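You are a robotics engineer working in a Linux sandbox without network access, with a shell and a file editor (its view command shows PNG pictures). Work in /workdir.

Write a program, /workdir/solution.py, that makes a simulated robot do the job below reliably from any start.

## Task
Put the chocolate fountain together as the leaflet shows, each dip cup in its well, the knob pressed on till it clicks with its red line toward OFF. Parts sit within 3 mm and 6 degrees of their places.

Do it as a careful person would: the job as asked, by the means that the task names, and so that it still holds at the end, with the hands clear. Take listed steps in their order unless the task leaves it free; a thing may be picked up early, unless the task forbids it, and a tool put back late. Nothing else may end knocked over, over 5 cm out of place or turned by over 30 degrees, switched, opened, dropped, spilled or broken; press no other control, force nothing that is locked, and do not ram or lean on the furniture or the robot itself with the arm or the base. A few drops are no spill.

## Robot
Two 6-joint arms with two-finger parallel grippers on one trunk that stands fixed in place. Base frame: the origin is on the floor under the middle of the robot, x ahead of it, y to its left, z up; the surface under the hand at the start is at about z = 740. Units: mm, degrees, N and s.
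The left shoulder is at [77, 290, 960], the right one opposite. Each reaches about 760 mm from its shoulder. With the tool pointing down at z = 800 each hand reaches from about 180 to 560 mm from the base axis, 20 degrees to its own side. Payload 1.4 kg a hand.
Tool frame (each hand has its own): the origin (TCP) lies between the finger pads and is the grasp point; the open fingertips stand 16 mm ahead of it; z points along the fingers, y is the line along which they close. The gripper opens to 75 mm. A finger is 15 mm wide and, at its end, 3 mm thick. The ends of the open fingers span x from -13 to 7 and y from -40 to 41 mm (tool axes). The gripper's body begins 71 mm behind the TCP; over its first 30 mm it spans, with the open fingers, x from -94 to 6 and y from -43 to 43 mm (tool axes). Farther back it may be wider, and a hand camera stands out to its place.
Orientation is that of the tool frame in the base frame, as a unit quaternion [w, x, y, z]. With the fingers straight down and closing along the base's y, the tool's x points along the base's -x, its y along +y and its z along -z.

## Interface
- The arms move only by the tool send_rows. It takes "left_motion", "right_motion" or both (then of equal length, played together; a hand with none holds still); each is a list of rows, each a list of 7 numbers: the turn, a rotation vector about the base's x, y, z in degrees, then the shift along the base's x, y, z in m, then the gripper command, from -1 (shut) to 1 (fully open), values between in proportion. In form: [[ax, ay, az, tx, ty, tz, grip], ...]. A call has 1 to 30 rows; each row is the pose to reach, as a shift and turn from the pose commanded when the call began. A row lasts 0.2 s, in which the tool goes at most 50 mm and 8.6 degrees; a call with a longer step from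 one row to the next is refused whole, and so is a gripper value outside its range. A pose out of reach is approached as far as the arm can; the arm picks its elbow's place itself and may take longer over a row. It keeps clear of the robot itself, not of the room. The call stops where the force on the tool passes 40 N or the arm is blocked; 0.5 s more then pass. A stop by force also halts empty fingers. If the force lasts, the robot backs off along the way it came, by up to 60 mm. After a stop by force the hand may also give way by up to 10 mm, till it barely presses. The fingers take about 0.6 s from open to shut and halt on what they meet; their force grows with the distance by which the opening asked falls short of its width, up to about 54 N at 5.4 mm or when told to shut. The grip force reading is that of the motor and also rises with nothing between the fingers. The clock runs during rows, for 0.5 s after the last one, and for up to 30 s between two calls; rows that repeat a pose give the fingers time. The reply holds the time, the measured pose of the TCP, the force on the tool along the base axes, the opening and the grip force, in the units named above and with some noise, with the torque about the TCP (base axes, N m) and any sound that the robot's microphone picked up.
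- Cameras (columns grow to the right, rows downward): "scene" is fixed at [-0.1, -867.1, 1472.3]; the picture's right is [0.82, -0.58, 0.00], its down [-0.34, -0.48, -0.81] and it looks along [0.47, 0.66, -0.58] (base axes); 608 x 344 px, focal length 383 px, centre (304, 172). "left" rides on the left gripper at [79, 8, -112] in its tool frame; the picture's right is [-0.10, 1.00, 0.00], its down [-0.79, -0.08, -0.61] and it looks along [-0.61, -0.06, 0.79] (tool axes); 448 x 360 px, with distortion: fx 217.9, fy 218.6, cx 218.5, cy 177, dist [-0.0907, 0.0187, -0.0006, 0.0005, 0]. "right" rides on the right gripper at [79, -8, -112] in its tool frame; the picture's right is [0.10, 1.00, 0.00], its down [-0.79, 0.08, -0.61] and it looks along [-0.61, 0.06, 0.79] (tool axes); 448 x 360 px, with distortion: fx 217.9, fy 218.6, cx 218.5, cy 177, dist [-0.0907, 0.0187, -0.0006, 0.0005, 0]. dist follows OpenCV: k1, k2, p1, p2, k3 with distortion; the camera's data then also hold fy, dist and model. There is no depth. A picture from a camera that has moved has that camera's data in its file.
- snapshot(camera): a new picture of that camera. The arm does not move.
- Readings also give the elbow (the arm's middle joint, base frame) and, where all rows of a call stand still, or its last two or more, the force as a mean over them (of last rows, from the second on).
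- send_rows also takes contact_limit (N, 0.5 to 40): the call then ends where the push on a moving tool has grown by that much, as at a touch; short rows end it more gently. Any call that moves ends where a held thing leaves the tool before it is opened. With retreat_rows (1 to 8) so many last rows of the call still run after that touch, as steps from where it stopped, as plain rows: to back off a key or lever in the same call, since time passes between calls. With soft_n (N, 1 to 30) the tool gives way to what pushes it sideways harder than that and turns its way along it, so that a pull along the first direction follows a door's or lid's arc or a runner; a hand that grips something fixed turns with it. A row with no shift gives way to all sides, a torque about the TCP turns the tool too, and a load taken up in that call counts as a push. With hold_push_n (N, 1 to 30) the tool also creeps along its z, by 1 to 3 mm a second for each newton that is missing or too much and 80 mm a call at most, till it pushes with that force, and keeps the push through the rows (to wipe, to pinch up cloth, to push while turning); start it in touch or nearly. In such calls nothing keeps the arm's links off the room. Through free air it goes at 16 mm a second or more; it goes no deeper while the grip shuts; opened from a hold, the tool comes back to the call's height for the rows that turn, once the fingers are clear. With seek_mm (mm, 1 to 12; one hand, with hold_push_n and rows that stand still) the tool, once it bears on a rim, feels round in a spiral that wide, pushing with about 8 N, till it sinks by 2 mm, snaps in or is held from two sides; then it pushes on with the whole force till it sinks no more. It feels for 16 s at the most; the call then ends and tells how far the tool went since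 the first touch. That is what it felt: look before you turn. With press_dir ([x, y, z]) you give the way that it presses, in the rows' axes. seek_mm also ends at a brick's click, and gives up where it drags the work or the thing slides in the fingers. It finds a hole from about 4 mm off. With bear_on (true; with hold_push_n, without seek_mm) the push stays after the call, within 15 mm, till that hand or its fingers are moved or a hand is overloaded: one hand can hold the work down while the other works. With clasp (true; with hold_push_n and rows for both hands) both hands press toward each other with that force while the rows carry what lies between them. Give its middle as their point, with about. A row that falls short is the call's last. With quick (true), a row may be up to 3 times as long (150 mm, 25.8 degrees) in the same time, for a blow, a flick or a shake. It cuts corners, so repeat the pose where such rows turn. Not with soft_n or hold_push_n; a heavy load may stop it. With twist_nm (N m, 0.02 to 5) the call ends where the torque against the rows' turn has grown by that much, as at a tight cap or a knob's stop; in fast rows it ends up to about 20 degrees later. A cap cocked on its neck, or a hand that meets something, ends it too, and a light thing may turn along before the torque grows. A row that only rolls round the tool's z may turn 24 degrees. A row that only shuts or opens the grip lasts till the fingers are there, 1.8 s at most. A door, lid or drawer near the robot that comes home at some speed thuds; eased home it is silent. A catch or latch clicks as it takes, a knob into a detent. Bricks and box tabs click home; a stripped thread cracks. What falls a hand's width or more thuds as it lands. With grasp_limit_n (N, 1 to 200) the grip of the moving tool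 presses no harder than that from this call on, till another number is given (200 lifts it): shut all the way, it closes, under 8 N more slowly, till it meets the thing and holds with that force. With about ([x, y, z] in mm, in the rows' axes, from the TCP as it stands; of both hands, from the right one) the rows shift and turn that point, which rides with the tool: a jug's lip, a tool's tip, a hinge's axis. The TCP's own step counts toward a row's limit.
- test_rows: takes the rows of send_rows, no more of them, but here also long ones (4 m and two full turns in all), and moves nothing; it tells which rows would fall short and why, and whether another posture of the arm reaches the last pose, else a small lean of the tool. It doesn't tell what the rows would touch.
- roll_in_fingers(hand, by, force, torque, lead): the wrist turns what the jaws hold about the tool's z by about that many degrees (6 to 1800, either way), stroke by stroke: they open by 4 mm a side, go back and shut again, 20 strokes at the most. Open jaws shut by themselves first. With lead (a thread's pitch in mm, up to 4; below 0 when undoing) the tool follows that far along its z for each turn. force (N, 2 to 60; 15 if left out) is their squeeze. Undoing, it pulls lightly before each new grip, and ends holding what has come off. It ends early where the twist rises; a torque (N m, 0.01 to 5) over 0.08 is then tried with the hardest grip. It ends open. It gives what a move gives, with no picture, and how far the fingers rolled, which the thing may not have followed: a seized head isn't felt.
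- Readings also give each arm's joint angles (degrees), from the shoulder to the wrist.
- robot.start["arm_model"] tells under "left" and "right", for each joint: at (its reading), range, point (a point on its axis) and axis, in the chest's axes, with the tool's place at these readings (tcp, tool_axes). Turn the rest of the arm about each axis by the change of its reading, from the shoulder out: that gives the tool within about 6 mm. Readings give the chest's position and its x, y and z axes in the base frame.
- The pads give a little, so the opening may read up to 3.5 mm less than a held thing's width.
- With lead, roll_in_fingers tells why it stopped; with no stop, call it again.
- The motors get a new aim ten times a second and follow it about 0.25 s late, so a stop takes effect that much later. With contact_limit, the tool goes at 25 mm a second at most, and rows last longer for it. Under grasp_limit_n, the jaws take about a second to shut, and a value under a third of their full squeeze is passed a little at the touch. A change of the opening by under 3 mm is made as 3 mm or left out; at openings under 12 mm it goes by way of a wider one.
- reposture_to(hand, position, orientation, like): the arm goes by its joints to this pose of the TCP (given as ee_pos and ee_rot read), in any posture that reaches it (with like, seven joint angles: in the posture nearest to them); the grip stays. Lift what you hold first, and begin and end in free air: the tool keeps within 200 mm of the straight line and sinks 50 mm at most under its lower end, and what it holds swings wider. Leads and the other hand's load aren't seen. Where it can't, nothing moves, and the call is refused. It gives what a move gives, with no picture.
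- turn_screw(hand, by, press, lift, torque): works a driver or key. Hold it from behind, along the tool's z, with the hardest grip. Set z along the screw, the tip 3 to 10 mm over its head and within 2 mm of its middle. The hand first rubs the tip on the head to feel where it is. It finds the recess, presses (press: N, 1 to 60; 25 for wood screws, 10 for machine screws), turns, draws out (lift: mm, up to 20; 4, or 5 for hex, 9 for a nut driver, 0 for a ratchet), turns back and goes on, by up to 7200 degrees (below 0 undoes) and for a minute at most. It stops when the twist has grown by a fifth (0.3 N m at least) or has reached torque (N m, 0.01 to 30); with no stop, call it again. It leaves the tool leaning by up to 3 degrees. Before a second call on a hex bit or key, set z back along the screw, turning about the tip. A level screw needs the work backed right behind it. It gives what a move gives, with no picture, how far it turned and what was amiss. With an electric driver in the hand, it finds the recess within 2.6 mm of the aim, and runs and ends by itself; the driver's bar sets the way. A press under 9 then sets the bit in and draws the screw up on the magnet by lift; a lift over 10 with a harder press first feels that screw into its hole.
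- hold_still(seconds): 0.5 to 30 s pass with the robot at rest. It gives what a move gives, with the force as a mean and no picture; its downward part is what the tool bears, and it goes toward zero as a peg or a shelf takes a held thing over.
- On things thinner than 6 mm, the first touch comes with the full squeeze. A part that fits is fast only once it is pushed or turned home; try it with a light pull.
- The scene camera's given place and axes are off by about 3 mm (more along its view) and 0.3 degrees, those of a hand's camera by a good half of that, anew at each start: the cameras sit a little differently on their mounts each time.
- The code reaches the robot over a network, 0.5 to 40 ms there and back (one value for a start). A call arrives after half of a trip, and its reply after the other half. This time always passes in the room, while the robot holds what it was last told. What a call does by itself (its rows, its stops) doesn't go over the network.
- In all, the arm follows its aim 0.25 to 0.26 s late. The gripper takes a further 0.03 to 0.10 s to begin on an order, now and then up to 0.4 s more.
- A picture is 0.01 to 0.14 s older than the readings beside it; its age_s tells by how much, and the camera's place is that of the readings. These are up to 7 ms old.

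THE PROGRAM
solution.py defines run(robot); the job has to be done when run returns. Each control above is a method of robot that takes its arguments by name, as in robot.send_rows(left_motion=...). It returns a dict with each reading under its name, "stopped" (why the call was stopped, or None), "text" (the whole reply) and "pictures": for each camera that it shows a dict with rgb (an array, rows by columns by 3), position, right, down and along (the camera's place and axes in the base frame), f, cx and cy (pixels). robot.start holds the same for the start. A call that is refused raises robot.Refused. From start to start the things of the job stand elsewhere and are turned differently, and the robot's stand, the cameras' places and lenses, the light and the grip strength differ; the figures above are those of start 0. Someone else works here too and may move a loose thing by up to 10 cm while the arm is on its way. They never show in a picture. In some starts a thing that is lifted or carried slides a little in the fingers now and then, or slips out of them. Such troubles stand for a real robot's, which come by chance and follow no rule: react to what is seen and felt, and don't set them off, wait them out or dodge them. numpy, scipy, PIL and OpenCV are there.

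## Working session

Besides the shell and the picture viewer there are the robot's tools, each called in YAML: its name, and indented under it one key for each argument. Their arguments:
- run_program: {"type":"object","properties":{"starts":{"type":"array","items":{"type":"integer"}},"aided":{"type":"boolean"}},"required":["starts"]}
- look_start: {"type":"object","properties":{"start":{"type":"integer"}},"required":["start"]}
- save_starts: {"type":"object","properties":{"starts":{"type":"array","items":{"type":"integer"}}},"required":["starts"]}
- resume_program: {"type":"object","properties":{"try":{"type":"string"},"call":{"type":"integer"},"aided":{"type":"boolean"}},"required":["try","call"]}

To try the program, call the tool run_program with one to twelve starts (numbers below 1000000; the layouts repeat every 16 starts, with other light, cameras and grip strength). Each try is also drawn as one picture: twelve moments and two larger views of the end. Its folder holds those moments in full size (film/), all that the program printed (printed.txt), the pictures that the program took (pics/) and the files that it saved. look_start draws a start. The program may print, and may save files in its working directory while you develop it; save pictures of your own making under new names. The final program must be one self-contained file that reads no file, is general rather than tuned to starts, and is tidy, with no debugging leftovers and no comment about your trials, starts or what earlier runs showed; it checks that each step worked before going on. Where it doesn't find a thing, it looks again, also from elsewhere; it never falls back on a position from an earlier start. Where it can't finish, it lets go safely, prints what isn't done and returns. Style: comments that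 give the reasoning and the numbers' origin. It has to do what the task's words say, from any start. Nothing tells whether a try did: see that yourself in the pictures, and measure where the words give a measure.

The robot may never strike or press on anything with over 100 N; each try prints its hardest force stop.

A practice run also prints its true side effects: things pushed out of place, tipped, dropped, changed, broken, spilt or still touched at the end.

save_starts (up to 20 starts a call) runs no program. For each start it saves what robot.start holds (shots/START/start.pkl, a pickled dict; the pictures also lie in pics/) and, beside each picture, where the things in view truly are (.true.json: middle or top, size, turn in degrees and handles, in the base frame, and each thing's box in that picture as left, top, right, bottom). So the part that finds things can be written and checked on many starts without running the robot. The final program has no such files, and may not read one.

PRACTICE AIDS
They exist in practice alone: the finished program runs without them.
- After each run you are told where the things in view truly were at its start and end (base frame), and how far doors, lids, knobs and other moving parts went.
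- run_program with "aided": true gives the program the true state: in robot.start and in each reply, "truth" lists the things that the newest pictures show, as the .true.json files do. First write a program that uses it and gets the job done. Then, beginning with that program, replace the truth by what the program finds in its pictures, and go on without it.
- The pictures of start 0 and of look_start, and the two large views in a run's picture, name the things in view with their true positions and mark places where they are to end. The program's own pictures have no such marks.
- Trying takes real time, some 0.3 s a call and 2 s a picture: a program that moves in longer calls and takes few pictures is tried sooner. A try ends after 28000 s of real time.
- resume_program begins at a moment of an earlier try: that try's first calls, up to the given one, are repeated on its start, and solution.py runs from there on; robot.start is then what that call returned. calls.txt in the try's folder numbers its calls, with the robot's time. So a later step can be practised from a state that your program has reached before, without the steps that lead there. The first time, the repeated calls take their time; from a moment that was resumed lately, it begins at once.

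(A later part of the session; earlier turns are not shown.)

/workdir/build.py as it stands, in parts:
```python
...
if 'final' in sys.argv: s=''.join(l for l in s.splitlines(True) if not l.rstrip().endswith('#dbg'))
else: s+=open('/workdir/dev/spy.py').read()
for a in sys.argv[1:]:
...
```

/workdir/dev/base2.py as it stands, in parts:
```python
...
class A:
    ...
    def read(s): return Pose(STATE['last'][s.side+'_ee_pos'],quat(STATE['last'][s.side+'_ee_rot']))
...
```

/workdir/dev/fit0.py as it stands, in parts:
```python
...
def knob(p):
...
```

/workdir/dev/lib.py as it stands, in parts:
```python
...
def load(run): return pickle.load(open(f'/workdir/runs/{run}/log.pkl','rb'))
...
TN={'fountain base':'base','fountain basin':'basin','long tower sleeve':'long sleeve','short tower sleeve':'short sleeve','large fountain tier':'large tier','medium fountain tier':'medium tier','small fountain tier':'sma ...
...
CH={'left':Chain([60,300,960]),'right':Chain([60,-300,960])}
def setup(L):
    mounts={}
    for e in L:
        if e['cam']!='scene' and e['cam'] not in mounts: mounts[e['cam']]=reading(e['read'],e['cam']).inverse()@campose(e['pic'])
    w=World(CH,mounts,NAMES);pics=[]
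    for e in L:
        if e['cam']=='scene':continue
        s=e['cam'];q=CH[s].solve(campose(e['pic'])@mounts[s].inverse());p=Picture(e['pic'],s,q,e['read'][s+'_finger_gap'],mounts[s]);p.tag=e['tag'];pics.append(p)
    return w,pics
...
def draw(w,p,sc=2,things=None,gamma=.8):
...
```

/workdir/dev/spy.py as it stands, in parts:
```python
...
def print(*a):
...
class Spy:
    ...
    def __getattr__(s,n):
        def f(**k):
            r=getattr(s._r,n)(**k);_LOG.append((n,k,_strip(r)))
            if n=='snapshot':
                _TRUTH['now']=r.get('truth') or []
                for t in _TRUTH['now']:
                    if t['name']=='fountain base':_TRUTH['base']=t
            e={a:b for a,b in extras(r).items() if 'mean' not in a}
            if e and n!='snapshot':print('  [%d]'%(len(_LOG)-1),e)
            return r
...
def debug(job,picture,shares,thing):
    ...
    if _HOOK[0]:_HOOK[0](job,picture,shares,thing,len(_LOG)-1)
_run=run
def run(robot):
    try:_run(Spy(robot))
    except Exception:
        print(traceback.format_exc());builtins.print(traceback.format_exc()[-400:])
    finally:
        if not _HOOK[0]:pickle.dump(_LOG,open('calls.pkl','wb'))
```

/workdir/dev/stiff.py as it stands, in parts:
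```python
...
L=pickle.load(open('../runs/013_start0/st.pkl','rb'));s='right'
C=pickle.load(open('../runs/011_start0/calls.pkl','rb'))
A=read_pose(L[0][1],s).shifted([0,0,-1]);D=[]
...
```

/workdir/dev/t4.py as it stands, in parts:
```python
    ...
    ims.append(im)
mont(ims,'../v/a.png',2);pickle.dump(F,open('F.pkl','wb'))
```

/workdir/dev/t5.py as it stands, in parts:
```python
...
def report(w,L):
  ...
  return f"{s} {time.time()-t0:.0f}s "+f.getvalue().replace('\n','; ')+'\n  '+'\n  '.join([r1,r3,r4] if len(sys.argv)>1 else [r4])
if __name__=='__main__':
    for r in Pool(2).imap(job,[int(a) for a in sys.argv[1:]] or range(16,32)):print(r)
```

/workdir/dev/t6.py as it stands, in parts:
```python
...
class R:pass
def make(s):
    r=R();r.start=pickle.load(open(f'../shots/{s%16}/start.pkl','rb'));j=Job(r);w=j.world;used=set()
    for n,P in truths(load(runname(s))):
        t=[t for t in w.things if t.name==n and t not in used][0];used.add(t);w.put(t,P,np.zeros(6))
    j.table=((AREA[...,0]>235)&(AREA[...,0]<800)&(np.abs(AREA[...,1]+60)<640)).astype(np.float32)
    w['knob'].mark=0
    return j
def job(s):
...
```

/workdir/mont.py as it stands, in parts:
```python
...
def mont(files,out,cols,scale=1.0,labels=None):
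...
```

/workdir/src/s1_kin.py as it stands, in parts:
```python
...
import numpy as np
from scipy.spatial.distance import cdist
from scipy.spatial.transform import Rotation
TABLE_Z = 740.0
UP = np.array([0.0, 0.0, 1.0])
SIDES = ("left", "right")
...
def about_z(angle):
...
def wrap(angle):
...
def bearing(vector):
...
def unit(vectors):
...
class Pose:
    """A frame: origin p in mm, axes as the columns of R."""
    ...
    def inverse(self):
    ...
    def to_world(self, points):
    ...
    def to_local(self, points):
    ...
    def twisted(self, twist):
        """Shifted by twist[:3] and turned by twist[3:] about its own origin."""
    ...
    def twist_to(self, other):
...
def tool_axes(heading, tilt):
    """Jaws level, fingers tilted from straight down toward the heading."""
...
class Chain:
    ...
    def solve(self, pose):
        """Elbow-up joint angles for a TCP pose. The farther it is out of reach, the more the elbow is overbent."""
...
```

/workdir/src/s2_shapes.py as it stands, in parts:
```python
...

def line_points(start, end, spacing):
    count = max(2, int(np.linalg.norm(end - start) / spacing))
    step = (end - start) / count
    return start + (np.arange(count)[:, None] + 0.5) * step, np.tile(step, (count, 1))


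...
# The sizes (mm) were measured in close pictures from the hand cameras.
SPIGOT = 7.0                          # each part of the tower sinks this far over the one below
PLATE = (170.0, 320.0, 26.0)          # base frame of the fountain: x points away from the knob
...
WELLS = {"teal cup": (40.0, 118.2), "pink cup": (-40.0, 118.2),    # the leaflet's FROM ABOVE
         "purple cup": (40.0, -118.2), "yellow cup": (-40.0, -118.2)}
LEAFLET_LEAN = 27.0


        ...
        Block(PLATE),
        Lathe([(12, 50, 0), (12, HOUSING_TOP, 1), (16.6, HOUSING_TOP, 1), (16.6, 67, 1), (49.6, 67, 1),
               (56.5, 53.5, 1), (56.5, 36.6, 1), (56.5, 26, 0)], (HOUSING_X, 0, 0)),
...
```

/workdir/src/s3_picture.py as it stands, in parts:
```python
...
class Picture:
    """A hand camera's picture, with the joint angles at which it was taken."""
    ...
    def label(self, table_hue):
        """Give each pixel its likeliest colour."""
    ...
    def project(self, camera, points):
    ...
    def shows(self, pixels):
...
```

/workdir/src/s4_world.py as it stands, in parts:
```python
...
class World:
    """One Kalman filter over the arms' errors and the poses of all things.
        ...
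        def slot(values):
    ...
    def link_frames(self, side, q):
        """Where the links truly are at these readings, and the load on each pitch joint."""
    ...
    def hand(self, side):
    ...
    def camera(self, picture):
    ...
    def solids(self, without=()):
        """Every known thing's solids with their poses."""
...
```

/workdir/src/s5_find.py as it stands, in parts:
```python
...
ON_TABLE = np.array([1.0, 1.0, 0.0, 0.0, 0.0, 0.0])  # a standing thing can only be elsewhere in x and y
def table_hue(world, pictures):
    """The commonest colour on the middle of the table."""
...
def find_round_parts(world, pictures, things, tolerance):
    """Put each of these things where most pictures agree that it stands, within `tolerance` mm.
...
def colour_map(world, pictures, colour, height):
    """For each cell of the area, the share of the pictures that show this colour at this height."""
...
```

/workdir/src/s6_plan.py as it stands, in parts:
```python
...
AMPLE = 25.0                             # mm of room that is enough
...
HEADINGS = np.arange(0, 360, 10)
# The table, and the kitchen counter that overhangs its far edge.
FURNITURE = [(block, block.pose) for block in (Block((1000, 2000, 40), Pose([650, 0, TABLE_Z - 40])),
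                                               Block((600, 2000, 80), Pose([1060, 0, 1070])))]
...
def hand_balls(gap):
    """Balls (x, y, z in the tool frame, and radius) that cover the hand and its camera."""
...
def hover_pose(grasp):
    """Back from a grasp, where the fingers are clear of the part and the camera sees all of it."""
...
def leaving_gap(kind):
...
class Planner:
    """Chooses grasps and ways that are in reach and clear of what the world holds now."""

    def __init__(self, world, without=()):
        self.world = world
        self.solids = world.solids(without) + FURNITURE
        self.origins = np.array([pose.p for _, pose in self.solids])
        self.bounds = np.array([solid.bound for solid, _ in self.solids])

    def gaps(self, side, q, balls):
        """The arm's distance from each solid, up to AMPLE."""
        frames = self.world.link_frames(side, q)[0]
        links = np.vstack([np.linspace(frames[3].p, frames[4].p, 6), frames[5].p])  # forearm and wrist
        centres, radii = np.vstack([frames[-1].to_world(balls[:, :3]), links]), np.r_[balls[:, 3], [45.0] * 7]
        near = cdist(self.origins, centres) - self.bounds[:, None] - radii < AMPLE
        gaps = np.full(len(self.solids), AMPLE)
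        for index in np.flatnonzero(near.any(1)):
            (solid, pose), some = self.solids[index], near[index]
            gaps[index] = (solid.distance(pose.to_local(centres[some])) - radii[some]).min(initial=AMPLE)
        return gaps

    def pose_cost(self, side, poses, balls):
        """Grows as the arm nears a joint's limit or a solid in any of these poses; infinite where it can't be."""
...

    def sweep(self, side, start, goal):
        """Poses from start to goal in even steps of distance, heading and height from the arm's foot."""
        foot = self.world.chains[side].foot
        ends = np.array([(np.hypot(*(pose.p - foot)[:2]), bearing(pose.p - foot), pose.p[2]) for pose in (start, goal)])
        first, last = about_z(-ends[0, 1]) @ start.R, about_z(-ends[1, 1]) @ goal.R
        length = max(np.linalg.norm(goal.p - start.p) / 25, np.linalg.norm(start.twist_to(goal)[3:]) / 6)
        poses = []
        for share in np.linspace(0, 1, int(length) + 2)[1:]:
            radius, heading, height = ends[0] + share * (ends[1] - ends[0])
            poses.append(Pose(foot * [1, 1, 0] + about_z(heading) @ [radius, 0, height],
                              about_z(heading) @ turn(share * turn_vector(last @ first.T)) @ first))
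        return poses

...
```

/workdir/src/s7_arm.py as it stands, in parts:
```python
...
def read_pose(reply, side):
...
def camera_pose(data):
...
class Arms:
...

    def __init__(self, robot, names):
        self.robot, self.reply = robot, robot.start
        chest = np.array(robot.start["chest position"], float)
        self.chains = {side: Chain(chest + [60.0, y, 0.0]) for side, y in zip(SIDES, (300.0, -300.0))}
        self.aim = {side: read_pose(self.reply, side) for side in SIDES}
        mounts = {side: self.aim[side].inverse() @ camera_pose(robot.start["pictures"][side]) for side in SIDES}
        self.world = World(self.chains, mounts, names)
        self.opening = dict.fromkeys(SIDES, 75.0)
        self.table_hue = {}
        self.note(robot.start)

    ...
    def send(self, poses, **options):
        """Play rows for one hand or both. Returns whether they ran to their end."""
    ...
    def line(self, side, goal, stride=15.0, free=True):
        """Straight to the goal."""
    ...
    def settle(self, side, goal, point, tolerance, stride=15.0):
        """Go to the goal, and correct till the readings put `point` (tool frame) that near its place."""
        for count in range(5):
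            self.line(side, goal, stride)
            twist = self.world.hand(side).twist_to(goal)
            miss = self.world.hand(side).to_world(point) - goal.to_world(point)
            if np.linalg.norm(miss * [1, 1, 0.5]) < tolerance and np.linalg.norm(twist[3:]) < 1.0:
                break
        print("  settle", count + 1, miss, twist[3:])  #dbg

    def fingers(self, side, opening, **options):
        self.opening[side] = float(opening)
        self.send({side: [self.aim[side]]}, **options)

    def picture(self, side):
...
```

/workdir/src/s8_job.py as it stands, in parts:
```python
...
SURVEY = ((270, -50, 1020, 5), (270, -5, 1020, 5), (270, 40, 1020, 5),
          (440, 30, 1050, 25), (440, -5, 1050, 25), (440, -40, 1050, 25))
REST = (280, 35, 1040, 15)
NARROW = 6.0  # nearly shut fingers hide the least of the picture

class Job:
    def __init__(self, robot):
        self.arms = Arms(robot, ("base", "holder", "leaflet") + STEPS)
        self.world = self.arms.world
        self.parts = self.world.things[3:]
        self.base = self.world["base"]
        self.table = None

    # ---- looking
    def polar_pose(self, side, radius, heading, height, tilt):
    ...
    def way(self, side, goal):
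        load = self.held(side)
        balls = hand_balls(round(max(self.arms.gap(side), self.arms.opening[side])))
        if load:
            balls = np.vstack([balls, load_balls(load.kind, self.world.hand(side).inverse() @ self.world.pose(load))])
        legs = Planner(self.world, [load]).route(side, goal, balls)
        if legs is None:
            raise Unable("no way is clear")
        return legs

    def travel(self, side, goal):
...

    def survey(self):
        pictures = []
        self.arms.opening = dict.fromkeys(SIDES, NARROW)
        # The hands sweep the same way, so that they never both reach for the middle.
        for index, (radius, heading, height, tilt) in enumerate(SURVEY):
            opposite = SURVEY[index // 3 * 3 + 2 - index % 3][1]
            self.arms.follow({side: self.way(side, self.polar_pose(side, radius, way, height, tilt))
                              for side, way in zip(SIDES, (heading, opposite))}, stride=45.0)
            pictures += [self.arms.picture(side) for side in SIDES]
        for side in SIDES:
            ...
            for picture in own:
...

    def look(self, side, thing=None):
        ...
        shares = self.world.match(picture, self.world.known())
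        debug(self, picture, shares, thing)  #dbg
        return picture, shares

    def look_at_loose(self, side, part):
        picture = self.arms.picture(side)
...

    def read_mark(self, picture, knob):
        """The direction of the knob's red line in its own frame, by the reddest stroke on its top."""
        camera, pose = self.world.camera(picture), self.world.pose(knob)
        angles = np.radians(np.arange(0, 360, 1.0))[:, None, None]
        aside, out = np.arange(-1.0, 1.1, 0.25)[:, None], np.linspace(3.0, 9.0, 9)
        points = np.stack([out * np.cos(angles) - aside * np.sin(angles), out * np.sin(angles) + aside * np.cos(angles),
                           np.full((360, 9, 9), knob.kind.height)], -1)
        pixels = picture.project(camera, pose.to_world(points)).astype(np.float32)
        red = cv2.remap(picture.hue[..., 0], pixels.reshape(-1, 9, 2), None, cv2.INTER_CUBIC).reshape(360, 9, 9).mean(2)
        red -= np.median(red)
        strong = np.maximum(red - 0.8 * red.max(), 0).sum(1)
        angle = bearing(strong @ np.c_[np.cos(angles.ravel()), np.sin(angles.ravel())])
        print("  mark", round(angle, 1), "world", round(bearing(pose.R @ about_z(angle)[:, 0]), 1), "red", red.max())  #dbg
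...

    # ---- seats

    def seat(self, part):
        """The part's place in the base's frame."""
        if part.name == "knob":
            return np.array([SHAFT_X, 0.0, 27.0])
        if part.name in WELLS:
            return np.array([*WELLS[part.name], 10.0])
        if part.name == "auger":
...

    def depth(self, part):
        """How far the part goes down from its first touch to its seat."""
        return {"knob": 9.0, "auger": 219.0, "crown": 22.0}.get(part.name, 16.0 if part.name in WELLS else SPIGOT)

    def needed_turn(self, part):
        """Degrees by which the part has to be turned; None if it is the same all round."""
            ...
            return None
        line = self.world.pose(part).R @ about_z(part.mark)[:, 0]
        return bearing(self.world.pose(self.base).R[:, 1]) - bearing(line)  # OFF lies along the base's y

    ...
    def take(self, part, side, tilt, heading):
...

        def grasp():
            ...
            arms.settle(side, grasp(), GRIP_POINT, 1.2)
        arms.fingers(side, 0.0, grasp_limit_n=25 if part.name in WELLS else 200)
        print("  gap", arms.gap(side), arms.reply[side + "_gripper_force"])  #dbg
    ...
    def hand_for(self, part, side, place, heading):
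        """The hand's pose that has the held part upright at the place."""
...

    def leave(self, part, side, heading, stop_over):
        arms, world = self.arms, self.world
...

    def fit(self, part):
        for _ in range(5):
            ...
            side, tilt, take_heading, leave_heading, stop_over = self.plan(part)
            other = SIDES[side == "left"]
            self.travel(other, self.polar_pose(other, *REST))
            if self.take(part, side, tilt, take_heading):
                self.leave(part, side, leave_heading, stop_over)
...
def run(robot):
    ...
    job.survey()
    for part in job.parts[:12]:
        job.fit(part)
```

View /workdir/v/a.png

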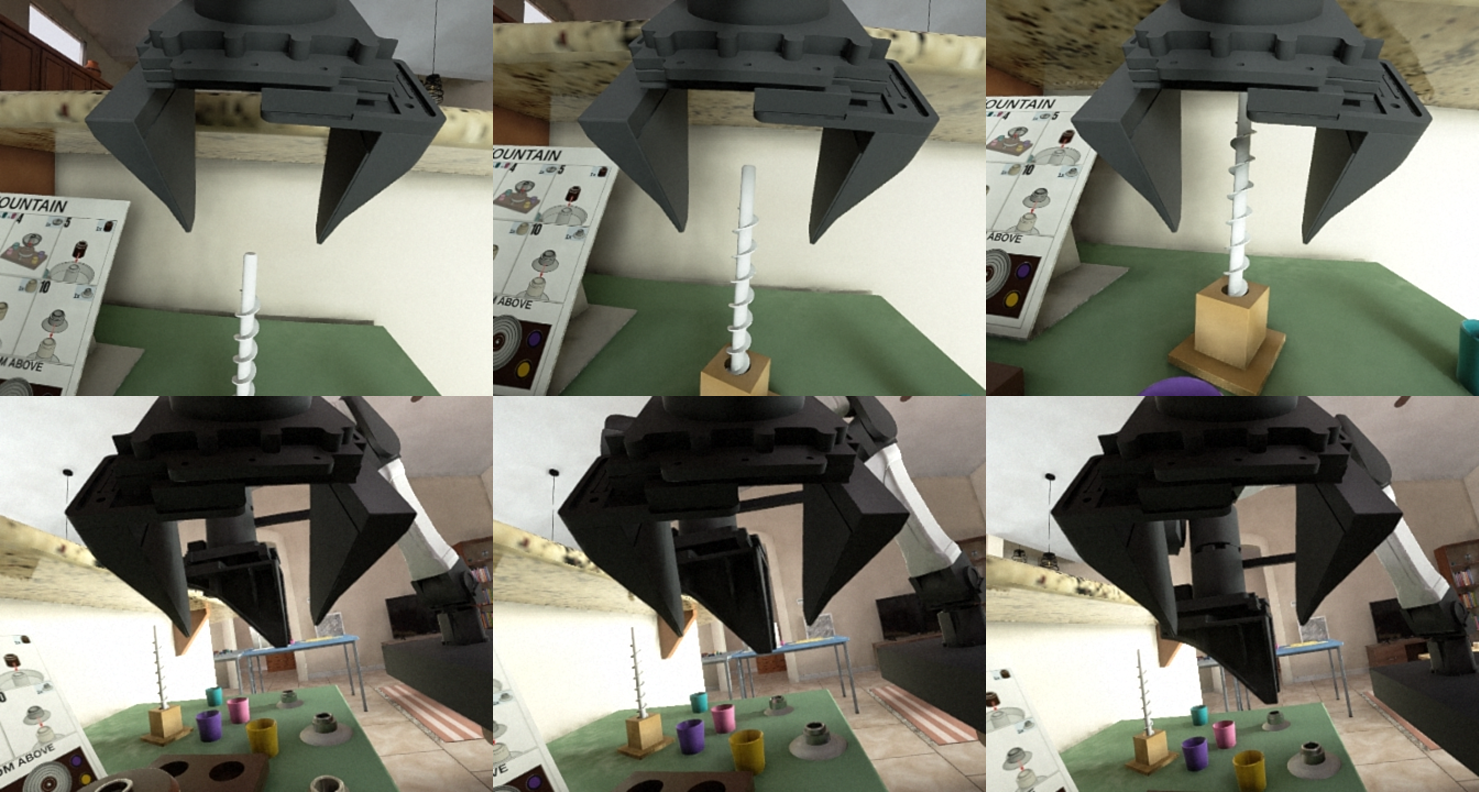

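```bash
cd /workdir; python3 - <<'E'
import re
def sub(f,a,b,n=1):
    s=open(f).read();assert a in s,(f,a);open(f,'w').write(s.replace(a,b) if n==0 else s.replace(a,b,n))
sub('src/s2_shapes.py','SPIGOT = 7.0 ','SPIGOT = 8.0 ')
sub('src/s2_shapes.py','(16.6, 67, 1), (49.6, 67, 1)','(16.6, 66, 1), (49.6, 66, 1)')
sub('src/s2_shapes.py','''def line_points(''','''class Balls:
    """Balls (x, y, z and radius) that are only to be kept clear of."""

    def __init__(self, balls):
        self.pose = Pose(balls[:, :3].mean(0))
        self.centres, self.radii = balls[:, :3] - self.pose.p, balls[:, 3]
        self.bound = (np.linalg.norm(self.centres, axis=1) + self.radii).max()

    def distance(self, points):
        return (cdist(points, self.centres) - self.radii).min(1)


def line_points(''')
sub('src/s6_plan.py','''    def __init__(self, world, without=()):
        self.world = world
        self.solids = world.solids(without) + FURNITURE
''','''    def __init__(self, world, without=(), other_arm=None):
        self.world = world
        self.solids = world.solids(without) + FURNITURE
        if other_arm:
            arm = Balls(self.arm_balls(other_arm, world.q[other_arm], hand_balls(50)) + [0, 0, 0, 12])
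            self.solids.append((arm, arm.pose))
''')
sub('src/s6_plan.py','''    def gaps(self, side, q, balls):
        """The arm's distance from each solid, up to AMPLE."""
        frames = self.world.link_frames(side, q)[0]
        links = np.vstack([np.linspace(frames[3].p, frames[4].p, 6), frames[5].p])  # forearm and wrist
        centres, radii = np.vstack([frames[-1].to_world(balls[:, :3]), links]), np.r_[balls[:, 3], [45.0] * 7]
''','''    def arm_balls(self, side, q, balls):
        """The hand's balls in the room, and some more for the forearm and wrist."""
        frames = self.world.link_frames(side, q)[0]
        links = np.vstack([np.linspace(frames[3].p, frames[4].p, 6), frames[5].p])
        return np.c_[np.vstack([frames[-1].to_world(balls[:, :3]), links]), np.r_[balls[:, 3], [45.0] * 7]]

    def gaps(self, side, q, balls):
        """The arm's distance from each solid, up to AMPLE."""
        balls = self.arm_balls(side, q, balls)
        centres, radii = balls[:, :3], balls[:, 3]
''')
sub('src/s6_plan.py','''    def sweep(self''','''    def viewpoints(self, side, target, balls):
        """Poses, the best first, from which the hand's camera has a near view of the target."""
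        found = []
        for tilt, swing, spot in itertools.product(range(5, 81, 15), range(-75, 76, 15), VIEW_SPOTS):
            axes = tool_axes(bearing(target - self.world.chains[side].foot) + swing, tilt)
            pose = Pose(target - axes @ spot, axes)
            cost = self.pose_cost(side, [pose], balls)
            if cost < np.inf:
                found.append((cost + np.linalg.norm(spot - self.world.mounts[side].p) / 20, pose))
        return sorted(found, key=lambda offer: offer[0])

    def sweep(self''')
sub('src/s6_plan.py','''# The table, and''','''# Places in the tool frame that the camera sees well: ahead of the fingers, and beside them.
VIEW_SPOTS = np.array([(45, 0, 60), (45, 0, 110), (45, 0, 160), (20, 85, 50), (20, -85, 50), (10, 110, 100), (10, -110, 100)])
# The table, and''')
sub('src/s7_arm.py','''    def __init__(self, robot, names):''','''    STIFFNESS = np.array([80.0, 80.0, 80.0, 10.0, 10.0, 10.0])  # N m per radian, from the force readings

    def __init__(self, robot, names):''')
sub('src/s7_arm.py','''    def fingers(self''','''    def press(self, side, q, point, force):
        """From joint angles q, command so much beyond that `point` (tool frame) presses straight down."""
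        chain = self.chains[side]
        levers = np.array([chain.pose(q + np.degrees(1e-4) * joint).to_world(point)[2] for joint in np.eye(6)])
        levers = (levers - chain.pose(q).to_world(point)[2]) / 1e-4 / 1000
        twist = self.aim[side].twist_to(chain.pose(q - np.degrees(force * levers / self.STIFFNESS)))
        count = int(max(np.linalg.norm(twist[:3]) / 10, np.linalg.norm(twist[3:]) / 2)) + 1
        return self.send({side: [self.aim[side].twisted(twist * min(1, (i + 1) / count)) for i in range(count + 1)]})

    def fingers(self''')
f='src/s8_job.py'
sub(f,'Planner(self.world, [load]).route','Planner(self.world, [load], opposite(side)).route')
sub(f,'''class Job:''','''def opposite(side):
    return SIDES[side == "left"]


class Job:''')
sub(f,'''            opposite = SURVEY''','''            mirrored = SURVEY''');sub(f,'(heading, opposite))','(heading, mirrored))')
sub(f,'0.0, 27.0]','0.0, 26.5]');sub(f,'part.name], 10.0]','part.name], 12.0]');sub(f,'16.0 if part.name in WELLS','14.0 if part.name in WELLS');sub(f,'"auger": 219.0','"auger": 212.0')
sub(f,'grasp_limit_n=25 if','grasp_limit_n=10 if')
s=open(f).read()
a=s.index('    def read_mark');b=s.index('    # ---- seats')
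s=s[:a]+'''    def read_mark(self, picture, knob):
        """Refine the direction of the knob's red line, in the knob's frame, if the picture shows its top."""
        reading = red_line(picture, self.world.camera(picture), self.world.pose(knob))
        if reading:
            angle, doubt = reading
            print("  mark %.1f +- %.1f" % reading, "to base %.1f" % wrap(bearing(self.world.pose(knob).R @ about_z(angle)[:, 0]) - bearing(self.world.pose(self.base).R[:, 1])))  #dbg
            if knob.mark is not None and abs(wrap(angle - knob.mark[0])) < 3 * np.hypot(doubt, knob.mark[1]):
                share = knob.mark[1]**2 / (knob.mark[1]**2 + doubt**2)
                angle, doubt = knob.mark[0] + share * wrap(angle - knob.mark[0]), doubt * np.sqrt(share)
            knob.mark = angle, doubt

'''+s[b:]
s=s.replace('about_z(part.mark)[:, 0]','about_z(part.mark[0])[:, 0]')
s=s.replace('''        debug(self, picture, shares, thing)  #dbg
''','''        debug(self, picture, shares, thing)  #dbg
        if thing and thing.name == "knob":
            self.read_mark(picture, thing)
''')
a=s.index('    def leave(');b=s.index('    def fit(')
s=s[:a]+'''    def watch(self, side, target, across):
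        """Bring this hand to where it sees the target from somewhat above and across the given way."""
        self.arms.opening[side] = NARROW
        planner = Planner(self.world, (), opposite(side))
        offers = []
        for cost, pose in planner.viewpoints(side, target, hand_balls(NARROW)):
            sight = unit(target - (pose @ self.world.mounts[side]).p)
            offers.append((cost + 8 * abs(unit(sight[:2]) @ across[:2]) + 20 * abs(sight[2] + 0.6), pose))
        for cost, pose in sorted(offers, key=lambda offer: offer[0])[:10]:
            try:
                print("  watch", cost, pose.p, pose.R[:, 2])  #dbg
                return self.travel(side, pose)
            except Unable:
                continue

    def leave(self, part, side, heading, stop_over):
        arms, world = self.arms, self.world
        depth = 0.0 if stop_over is not None else self.depth(part)

        def goal(height):
            place = stop_over if stop_over is not None else world.pose(self.base).to_world(self.seat(part))
            turned = stop_over is None and part.name == "knob"
            return self.hand_for(part, side, place + height * UP,
                                 bearing(world.hand(side).R[:, 1]) - 90 + self.needed_turn(part) if turned else heading)

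        eye = opposite(side) if part.name == "auger" else side
        self.travel(side, goal(depth + 15)[0])
        self.look(side, part)
        if part.name == "auger":
            self.watch(eye, world.pose(part).p, unit(world.hand(side).R[:, 2] * [1, 1, 0]))
            self.look(eye, part)
        if stop_over is None:
            arms.settle(side, *goal(depth + 5), 1.0)
            self.look(eye, part)
            pose, point = goal(depth + 5)
            if np.linalg.norm((world.hand(side).to_world(point) - pose.to_world(point))[:2]) > 1.0:
                arms.settle(side, pose, point, 0.8)
        if part.name == "auger":
            for height in (depth - 12, depth - 35, depth - 70, depth - 120, 40):
                pose, point = goal(height)
                arms.line(side, pose, 6.0, free=False)
                print("  in", height, world.hand(side).to_world(point) - pose.to_world(point), arms.reply[side + "_force"])  #dbg
                self.look(eye, part)
        pose, point = goal(-2.0 - 8 * (part.name == "auger"))
        arms.line(side, pose, 5.0, free=False)
        print("  down", world.hand(side).to_world(point) - goal(0)[0].to_world(point), arms.reply[side + "_force"])  #dbg
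        if stop_over is None and part.name == "knob":
            q = world.q[side]
            for force in (8, 14, 20, 26, 32):
                arms.press(side, q, point, force)
                print("  press", force, world.hand(side).twist_to(goal(0)[0]), arms.reply[side + "_mean force"])  #dbg
                if "heard" in arms.reply:
                    break
            arms.press(side, world.q[side], point, 0.0)
        self.look(eye, part)
        pose = world.pose(part)
        arms.fingers(side, leaving_gap(part.kind))
        if stop_over is None:
            local = world.pose(self.base).inverse() @ pose
            doubt = [1.5, 1.5, 2, 0.4, 0.4, 0] if part.name == "auger" else [0.6, 0.6, 0.4, 0.4, 0.4, 0]
            world.put(part, Pose(self.seat(part), about_z(bearing(local.R[:, 0]))), doubt, self.base)
            part.placed = True
        else:
            world.put(part, Pose([*pose.p[:2], TABLE_Z], about_z(bearing(pose.R[:, 0]))), 1.5 * ON_TABLE)
        arms.line(side, hover_pose(world.hand(side)))
        self.look(side, part)

'''+s[b:]
s=s.replace('''            other = SIDES[side == "left"]
            self.travel(other, self.polar_pose(other, *REST))
''','''            self.rest(opposite(side))
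''').replace('''    def survey(self):''','''    def rest(self, side):
        pose = self.polar_pose(side, *REST)
        if np.linalg.norm(self.world.hand(side).p - pose.p) > 25:
            self.travel(side, pose)

    def survey(self):''').replace('job.parts[:12]:\n        job.fit(part)','job.parts:\n        job.fit(part)\n    for side in SIDES:\n        job.rest(side)')
open(f,'w').write(s)
sub('src/s7_arm.py','for count in range(5):','for count in range(4):')
open('src/s5_find.py','a').write('''

def red_line(picture, camera, knob):
    """The direction of the knob's red line in the knob's frame, and its doubt (degrees). None if unseen.

    The line runs from the middle of the top to its rim. It is drawn in all directions,
    and a little off the middle, and compared with the redness of the top's pixels.
    """
    top = knob @ Pose(UP * RED_LINE_Z)
    elevation = unit(top.to_local(camera.p))[2]
    rim = picture.project(camera, top.to_world([about_z(angle)[:, 0] * 10.5 for angle in range(0, 360, 15)]))
    mask = cv2.fillConvexPoly(np.zeros_like(picture.free), np.round(rim * 16).astype(np.int32), 1, shift=4)
    rows, columns = np.nonzero(mask)
    if elevation < 0.25 or len(rows) < 30 or not picture.shows(picture.project(camera, top.p)):
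        return None
    rgb = picture.rgb[rows, columns].astype(float)
    red = rgb[:, 0] * np.median(rgb[:, 1] / (rgb[:, 0] + 1)) - rgb[:, 1]
    red = unit(red.clip(-0.2 * red.max()) - red.clip(-0.2 * red.max()).mean())
    stroke = np.array(list(itertools.product(np.linspace(0.7, 9.7, 13), (-0.6, 0.0, 0.6), [0.0])))

    def likeness(guess):
        pixels = picture.project(camera, top.to_world(stroke @ about_z(guess[0]).T + [*guess[1:], 0]))
        drawn = np.exp(-cdist(np.c_[columns, rows], pixels, "sqeuclidean") / (2 * 0.65**2)).sum(1)
        return unit(drawn - drawn.mean()) @ red

    first = max(itertools.product(range(0, 360, 10), (-1.2, 0, 1.2), (-1.2, 0, 1.2)), key=likeness)
    fit = minimize(lambda guess: (guess[1:]**2).sum() * 0.004 - likeness(guess), first, method="Nelder-Mead",
                   options={"initial_simplex": first + np.r_[[[0, 0, 0]], np.diag([4, 0.4, 0.4])], "xatol": 0.03})
    print("  line", fit.x, round(-fit.fun, 2), round(elevation, 2))  #dbg
    return (fit.x[0], 1.0 / elevation) if -fit.fun > 0.5 else None
''')
sub('src/s2_shapes.py','LEAFLET_LEAN = 27.0','LEAFLET_LEAN = 27.0\nRED_LINE_Z = 17.8                     # over the knob\'s foot')
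sub('src/s1_kin.py','from scipy.spatial.distance','from scipy.optimize import minimize\nfrom scipy.spatial.distance')
# event log
sub('dev/spy.py','_run=run','''_EV=[];_DEPTH=[0]
def _wrap(name):
    g=getattr(World,name)
    def enc(a):
        if isinstance(a,Thing):return ('T',int(a.slot[0]))
        if isinstance(a,Picture):return ('P',a.call,a.side,a.q,a.gap)
        if isinstance(a,Pose):return ('F',a.p.copy(),a.R.copy())
        if isinstance(a,list):return [enc(x) for x in a]
        return a
    def f(self,*a,**k):
        if not _DEPTH[0]:_EV.append((name,len(_LOG)-1,[enc(x) for x in a],{i:enc(x) for i,x in k.items()}))
        _DEPTH[0]+=1
        try:return g(self,*a,**k)
        finally:_DEPTH[0]-=1
    setattr(World,name,f)
for _n in('put','loosen','moved','match'):_wrap(_n)
_pi=Picture.__init__
def _init(s,data,side,q,gap,mount):_pi(s,data,side,q,gap,mount);s.call=len(_LOG)-1;s.gap=gap
Picture.__init__=_init
_fm=fit_marks
def fit_marks(w,marks):
    _DEPTH[0]+=1;_fm(w,marks);_DEPTH[0]-=1;_EV.append(('state',len(_LOG)-1,[w.state.copy(),w.spread.astype(np.float32)],{}))
_run=run''')
sub('dev/spy.py',"pickle.dump(_LOG,open('calls.pkl','wb'))","pickle.dump(_LOG,open('calls.pkl','wb'));pickle.dump(_EV,open('events.pkl','wb'))")
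E
python3 build.py; cd dev; sed -i "s/w\['knob'\].mark=0/w['knob'].mark=(0,1)/" t6.py; export OMP_NUM_THREADS=1 OPENBLAS_NUM_THREADS=1; python3 t6.py 16
```

```text
1487 lines
16 18s knob l25 33.2, teal r40 6.3, pink r25 4.3, purp r25 4.2, yell r25 5.5, basi l30 1.0, long r25 8.2, larg l35 13.1, shor l35 20.3, medi l40 13.8, shor r40 20.8, smal r40 13.7, auge r80 10.0, crow r45 9.8
```

run_program:
  starts: [0,1]
  aided: true

```text
start 0: the program ran to its end; ended at 63 s after 40 calls; force stops 0; side effects: fountain knob is still touched; picture: runs/014_start0/film.png
truly, at the start (base frame, mm): fountain base middle [504.0, -23.0, 777.0], turned -93.0 degrees; fountain basin middle [407.0, 392.0, 769.0], turned -115.0 degrees; long tower sleeve middle [366.0, 131.0, 762.0], turned 65.0 degrees; large fountain tier middle [643.0, 408.0, 756.0], turned -152.0 degrees; short tower sleeve middle [484.0, 205.0, 755.0], turned 178.0 degrees; medium fountain tier middle [325.0, -284.0, 756.0], turned 108.0 degrees; short tower sleeve middle [338.0, -97.0, 755.0], turned 59.0 degrees; small fountain tier middle [397.0, -471.0, 756.0], turned -35.0 degrees; fountain auger middle [654.0, -320.0, 864.0], turned -113.0 degrees; fountain crown middle [401.0, 239.0, 753.0], turned 143.0 degrees; pink dip cup middle [506.0, -383.0, 763.0], turned -25.0 degrees; teal dip cup middle [621.0, -531.0, 763.0], turned -4.0 degrees; yellow dip cup middle [426.0, -230.0, 763.0], turned 7.0 degrees; purple dip cup middle [545.0, -300.0, 763.0], turned -55.0 degrees; control knob middle [342.0, -19.0, 749.0], turned -53.0 degrees; fountain leaflet middle [729.0, 72.0, 873.0], turned -90.0 degrees
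truly, at the end (base frame, mm): fountain base middle [504.0, -23.0, 777.0], turned -93.0 degrees; fountain basin middle [407.0, 392.0, 769.0], turned -115.0 degrees; long tower sleeve middle [366.0, 131.0, 762.0], turned 65.0 degrees; large fountain tier middle [643.0, 408.0, 756.0], turned -152.0 degrees; short tower sleeve middle [484.0, 205.0, 755.0], turned 178.0 degrees; medium fountain tier middle [325.0, -284.0, 756.0], turned 108.0 degrees; short tower sleeve middle [338.0, -97.0, 755.0], turned 59.0 degrees; small fountain tier middle [397.0, -471.0, 756.0], turned -35.0 degrees; fountain auger middle [654.0, -320.0, 864.0], turned -113.0 degrees; fountain crown middle [401.0, 239.0, 753.0], turned 143.0 degrees; pink dip cup middle [506.0, -383.0, 763.0], turned -25.0 degrees; teal dip cup middle [621.0, -531.0, 763.0], turned -4.0 degrees; yellow dip cup middle [426.0, -230.0, 763.0], turned 7.0 degrees; purple dip cup middle [545.0, -300.0, 763.0], turned -55.0 degrees; control knob middle [437.0, -18.0, 786.0], turned -93.0 degrees; fountain leaflet middle [729.0, 72.0, 873.0], turned -90.0 degrees
ne 1404, in fit
    self.leave(part, side, leave_heading, stop_over)
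    ~~~~~~~~~~^^^^^^^^^^^^^^^^^^^^^^^^^^^^^^^^^^^^^^
  File "solution.py", line 1381, in leave
    print("  press", force, world.hand(side).twist_to(goal(0)[0]), arms.reply[side + "_mean force"])  #dbg
                                                                   ~~~~~~~~~~^^^^^^^^^^^^^^^^^^^^^^
KeyError: 'right_mean force'

start 1: the program ran to its end; ended at 25 s after 19 calls; force stops 0; side effects: none; picture: runs/014_start1/film.png
truly, at the start (base frame, mm): fountain base middle [494.0, -15.0, 777.0], turned -92.0 degrees; fountain basin middle [358.0, 434.0, 769.0], turned -139.0 degrees; long tower sleeve middle [565.0, 363.0, 762.0], turned -114.0 degrees; large fountain tier middle [714.0, 410.0, 756.0], turned -30.0 degrees; short tower sleeve middle [510.0, 208.0, 755.0], turned 32.0 degrees; medium fountain tier middle [298.0, -221.0, 756.0], turned -127.0 degrees; short tower sleeve middle [324.0, -87.0, 755.0], turned 83.0 degrees; small fountain tier middle [356.0, -360.0, 756.0], turned -54.0 degrees; fountain auger middle [585.0, -305.0, 864.0], turned -90.0 degrees; fountain crown middle [330.0, 92.0, 753.0], turned -96.0 degrees; pink dip cup middle [463.0, -293.0, 763.0], turned 5.0 degrees; teal dip cup middle [601.0, -430.0, 763.0], turned -8.0 degrees; yellow dip cup middle [425.0, -226.0, 763.0], turned 0.0 degrees; purple dip cup middle [696.0, -296.0, 763.0], turned 139.0 degrees; control knob middle [300.0, 231.0, 749.0], turned -67.0 degrees; auger holder middle [585.0, -305.0, 770.0], turned -90.0 degrees
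truly, at the end (base frame, mm): fountain base middle [494.0, -15.0, 777.0], turned -92.0 degrees; fountain basin middle [358.0, 434.0, 769.0], turned -139.0 degrees; long tower sleeve middle [565.0, 363.0, 762.0], turned -114.0 degrees; large fountain tier middle [714.0, 410.0, 756.0], turned -30.0 degrees; short tower sleeve middle [510.0, 208.0, 755.0], turned 32.0 degrees; medium fountain tier middle [298.0, -221.0, 756.0], turned -127.0 degrees; short tower sleeve middle [324.0, -87.0, 755.0], turned 83.0 degrees; small fountain tier middle [356.0, -360.0, 756.0], turned -54.0 degrees; fountain auger middle [585.0, -305.0, 864.0], turned -90.0 degrees; fountain crown middle [330.0, 92.0, 753.0], turned -96.0 degrees; pink dip cup middle [463.0, -293.0, 763.0], turned 5.0 degrees; teal dip cup middle [601.0, -430.0, 763.0], turned -8.0 degrees; yellow dip cup middle [425.0, -226.0, 763.0], turned 0.0 degrees; purple dip cup middle [696.0, -296.0, 763.0], turned 139.0 degrees; control knob middle [300.0, 231.0, 749.0], turned -67.0 degrees; auger holder middle [585.0, -305.0, 770.0], turned -90.0 degrees
^^
  File "solution.py", line 524, in frame
    return self.nudge(thing.anchor, np.zeros((6, len(self.state))), thing.slot)
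           ~~~~~~~~~~^^^^^^^^^^^^^^^^^^^^^^^^^^^^^^^^^^^^^^^^^^^^^^^^^^^^^^^^^^
  File "solution.py", line 487, in nudge
    pose, effect = pose.nudged(self.state[slot]), effect.copy()
                   ^^^^^^^^^^^
AttributeError: 'NoneType' object has no attribute 'nudged'
```

```bash
cd /workdir; cut -c1-230 runs/014_start0/out.txt | head -34; echo; cut -c1-200 runs/014_start1/out.txt | head -14; python3 - <<'E'
import cv2,glob,sys
sys.path.insert(0,'/workdir')
from mont import mont
mont([cv2.imread(f)[::-1,::-1].copy() for f in sorted(glob.glob('runs/014_start1/pics/*.png'))[3:]],'v/a.png',4,.8)
E
```

```text
steel [3.2 0. ]
base 0.5711368
holder 0.4939175
leaflet 0.6934434
knob 26.7
  direct 34.1 take [13.6 14. ] leave [20.3 20.7]
  plan 34.1 ('left', np.int64(25), np.int64(310), np.int64(360), None)
  sightings [(array([ 0.3, -2.4,  0. ]), np.float64(1.0))]
  #21 l n10 base 0.89 rest [-0.   0.1 -0. ] | knob 0.77 nudge [-2.2 -1.2  0.   0.   0. ] seat [-96.5  -3.5 -26.5] lean 0.0 | err [-1.5  1.  -0.3] tilt 0 yaw 40 
  line [126.7   0.5  -0.8] 0.89 0.77
  mark 126.7 +- 1.3 to base 38.9
knob 33.1
  direct 35.0 take [13.5 14. ] leave [20.1 20.7]
  plan 35.0 ('right', np.int64(25), np.int64(40), np.int64(360), None)
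  sightings [(array([-0.8, -3.3,  0. ]), np.float64(0.98))]
  #24 r n9 base 0.84 rest [-0.1  0.1 -0.2] | knob 0.90 nudge [-2.1 -2.1  0.   0.   0. ] seat [-96.3  -4.4 -26.5] lean 0.0 | err [-1.4  0.1 -0.3] tilt 0 yaw 40 
  line [128.7   0.8   0.1] 0.84 0.77
  mark 128.7 +- 1.3 to base 41.0
  settle 1 [ 0.9  0.8 -0.1] [ 0.   0.2 -0.1]
  #26 r n5 base 0.77 rest [ 0.   0.1 -0. ] | knob 0.78 nudge [-2.1 -2.1  0.   0.   0. ] seat [-96.3  -4.4 -26.5] lean 0.0 | err [-1.3  0.1 -0.3] tilt 0 yaw 40 
  line [126.    0.8  -0.3] 0.81 0.53
  mark 126.0 +- 1.9 to base 38.2
  gap 21.2 53.7
  local [ 1.5 -1.1 -1. ] [-0.4 -0.  -0.9]
  #29 r n7 base 0.80 rest [ 0.2 -0.6  0.1] | knob 0.80 nudge [ 0.8  0.  -0.3  0.4 -0.5] seat [-94.8  -3.   -0.9] lean 0.7 | err [-0.8  0.4 -0.6] tilt 0 yaw 40 
  line [131.4   1.3   0.8] 0.8 0.54
  mark 131.4 +- 1.8 to base 44.1
  #31 r n9 base 0.90 rest [-0.1 -0.3  0.3] | knob 0.95 nudge [ 0.9  0.3 -0.2  0.6 -0.6] seat [ 0.9 -1.5 23. ] lean 0.7 | err [ 0.8  0.  -0.7] tilt 1 yaw 0 
  line [126.5   0.8   0.6] 0.84 0.55
  mark 126.5 +- 1.8 to base -1.2
  settle 2 [-0.2  0.3 -0.1] [ 0.3 -0.1 -0.3]
  #34 r n8 base 0.91 rest [-0.7 -1.1  0.6] | knob 0.85 nudge [ 1.1  0.5 -0.2  0.7 -0.5] seat [ 1.  -1.2 14.1] lean 0.2 | err [ 0.1  0.3 -0.6] tilt 1 yaw 0 
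  line [125.6   0.6   0.7] 0.84 0.55
  mark 125.6 +- 1.8 to base -2.2

leaflet 0.43953606
knob 24.6
Traceback (most recent call last):
  File "solution.py", line 1483, in run
    try:_run(Spy(robot))
        ~~~~^^^^^^^^^^^^
  File "solution.py", line 1414, in run
    job.fit(part)
    ~~~~~~~^^^^^^
  File "solution.py", line 1401, in fit
    side, tilt, take_heading, leave_heading, stop_over = self.plan(part)
                                                         ~~~~~~~~~^^^^^^
  File "solution.py", line 1256, in plan
    here, seat = self.world.pose(part).p, self.world.pose(self.base).to_world(self.seat(part))
```

View /workdir/v/a.png

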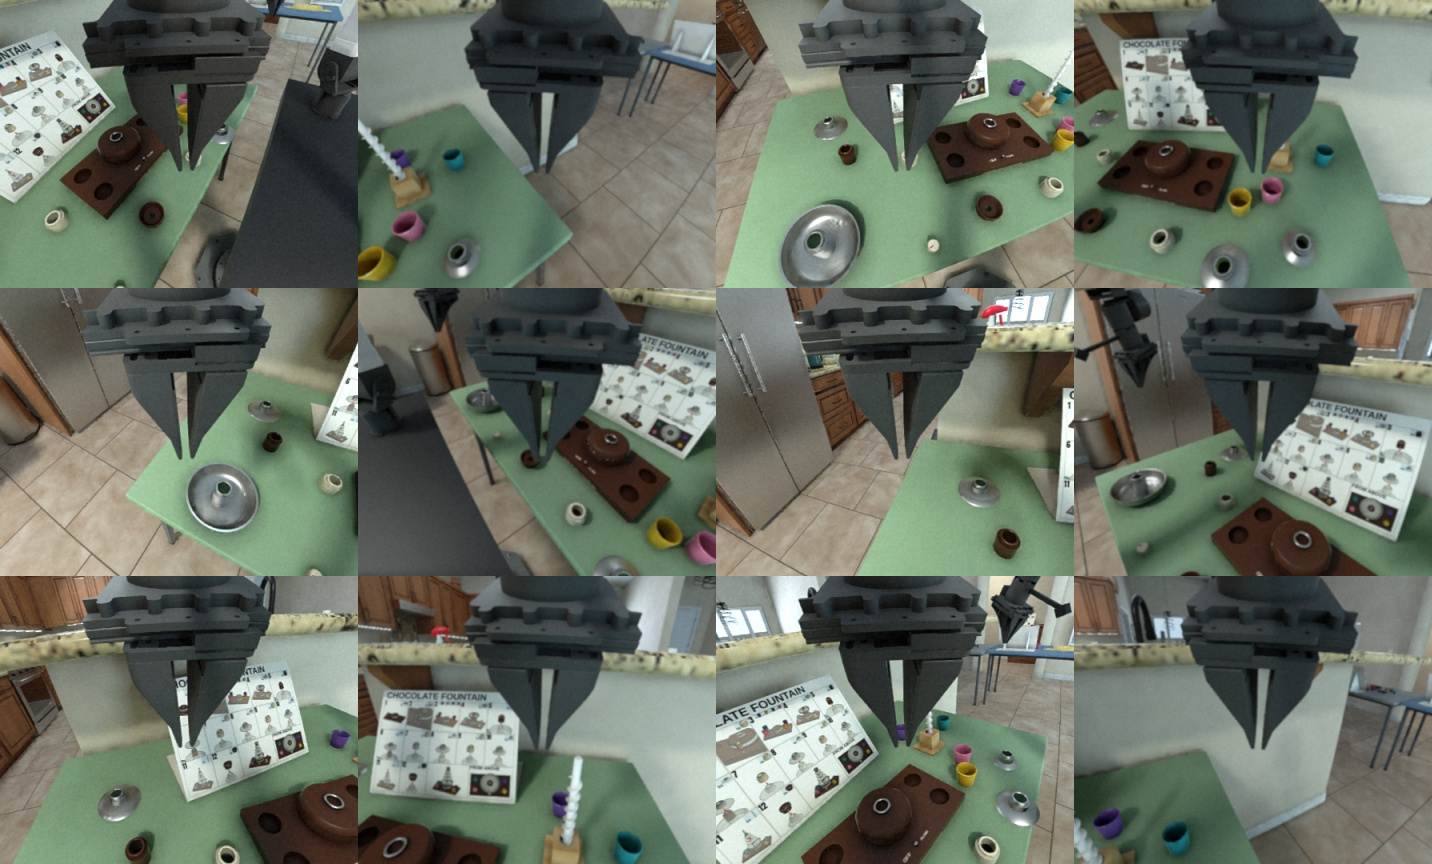

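```bash
cd /workdir; cut -c1-230 runs/014_start0/out.txt | sed -n 35,40p; cat > dev/rp.py <<'E'
from lib import *
import io,contextlib
from PIL import Image
_TN=TN
class Run:
    def __init__(s,name):
        s.dir=f'/workdir/runs/{name}';s.L=pickle.load(open(s.dir+'/calls.pkl','rb'))
        F=[f for f in sorted(glob.glob(s.dir+'/pics/*.png'),key=lambda f:int(f.split('/')[-1].split('_')[0])) if not f.split('/')[-1].startswith('000')]
        s.F=dict(zip([i for i,c in enumerate(s.L) if c[0]=='snapshot'],F));s.start=s.L[0][2];s.i=0
        s.mounts={sd:read_pose(s.start,sd).inverse()@camera_pose(s.start['pictures'][sd]) for sd in SIDES}
    def data(s,i):
        sd=s.L[i][1]['camera'];d=dict(s.L[i][2]['pictures'][sd]);d['rgb']=np.array(Image.open(s.F[i]).convert('RGB'));return sd,d
    def last(s,i):
        while s.L[i][0]=='snapshot':i-=1
        return s.L[i][2]
    def picture(s,i):
        sd,d=s.data(i);p=Picture(d,sd,CH[sd].solve(camera_pose(d)@s.mounts[sd].inverse()),s.last(i)[sd+'_finger_gap'],s.mounts[sd]);p.call=i;return p
    def truth(s,i): return s.L[i][2].get('truth') or []
    def survey(s): return [s.picture(i) for i in sorted(s.F)[:12]]
    def truths(s,upto=19): return truths([{'truth':c[2].get('truth')} for c in s.L[:upto]])
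    def replay(s,cb=None,upto=1e9):
        w=World(CH,s.mounts,("base","holder","leaflet")+STEPS);by={int(t.slot[0]):t for t in w.things}
        def dec(a):
            if isinstance(a,list):return [dec(x) for x in a]
            if isinstance(a,tuple) and a and isinstance(a[0],str):
                return by[a[1]] if a[0]=='T' else s.picture(a[1]) if a[0]=='P' else Pose(a[1],a[2])
            return a
        for n,i,a,k in pickle.load(open(s.dir+'/events.pkl','rb')):
            if i>upto:break
            if n=='state':w.state,w.spread=a[0].copy(),a[1].astype(float);continue
            a=dec(a);r=getattr(w,n)(*a,**{x:dec(y) for x,y in k.items()})
            if n=='match' and cb:cb(w,a[0],r)
        return w
def tiles(name,calls,out='../v/a.png',cols=3,sc=2,scale=.6,crop=None):
    R=Run(name);o=[]
    def cb(w,p,r):
        if p.call in calls:
            im=draw(w,p,sc);o.append(im if crop is None else im[crop[1]*sc:crop[3]*sc,crop[0]*sc:crop[2]*sc])
    R.replay(cb,max(calls));mont(o,out,cols,scale,sorted(calls))
if __name__=='__main__':
    tiles(sys.argv[1],[int(a) for a in sys.argv[2:]])
E
cat > dev/t8.py <<'E'
from rp import *
import t5
R=Run(sys.argv[1]);pics=R.survey();w=World(CH,R.mounts,("base","holder","leaflet")+STEPS)
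for sd in SIDES:
    h=table_hue(w,[p for p in pics if p.side==sd])
    for p in pics:
        if p.side==sd:p.label(h)
L=[{'truth':c[2].get('truth')} for c in R.L[:19]]
rnd=[t for t in w.things if t.name not in('base','leaflet','holder','auger')]
for tol in(45,12):find_round_parts(w,pics,rnd,tol);print(t5.report(w,L))
PAL=np.array([(60,140,60),(220,220,220),(30,50,110),(90,170,220),(200,200,0),(200,130,255),(200,40,130),(0,230,240),(0,0,0)],np.uint8)
mont([PAL[p.labels][::-1,::-1].copy() for p in pics]+[cv2.cvtColor((colour_map(w,pics,c,h)*255).astype(np.uint8),cv2.COLOR_GRAY2BGR)[::-1,::-1][:,20:468].copy() for c,h in(('dark',20),('wood',4),('pale',4),('table',0))],'../v/a.png',4,.8)
E
cd dev; export OMP_NUM_THREADS=1 OPENBLAS_NUM_THREADS=1; python3 t8.py 014_start1
```

```text
  settle 4 [2.2 0.1 0.1] [0.2 0.3 0.3]
  down [0.6 0.8 9.5] [1.7, 2.0, 7.4]
Traceback (most recent call last):
  File "solution.py", line 1483, in run
    try:_run(Spy(robot))
        ~~~~^^^^^^^^^^^^
gauge [-7.19  5.14] -0.3: MISSING base basi 2.8 long 2.8 larg 6.0 shor 351.6 medi 674.3 shor 4.9 smal 6.1 MISSING auger crow 11.0 pink 4.4 teal 15.7 yell 0.5 MISSING purple cup knob 7.5 MISSING holder MISSING leaflet
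gauge [-6.79  3.05] -0.1: MISSING base basi 0.7 long 2.7 larg 6.4 shor 1.9 medi 18.2 shor 2.7 smal 7.0 MISSING auger crow 5.7 pink 4.9 teal 14.5 yell 2.6 MISSING purple cup knob 3.5 MISSING holder MISSING leaflet
```

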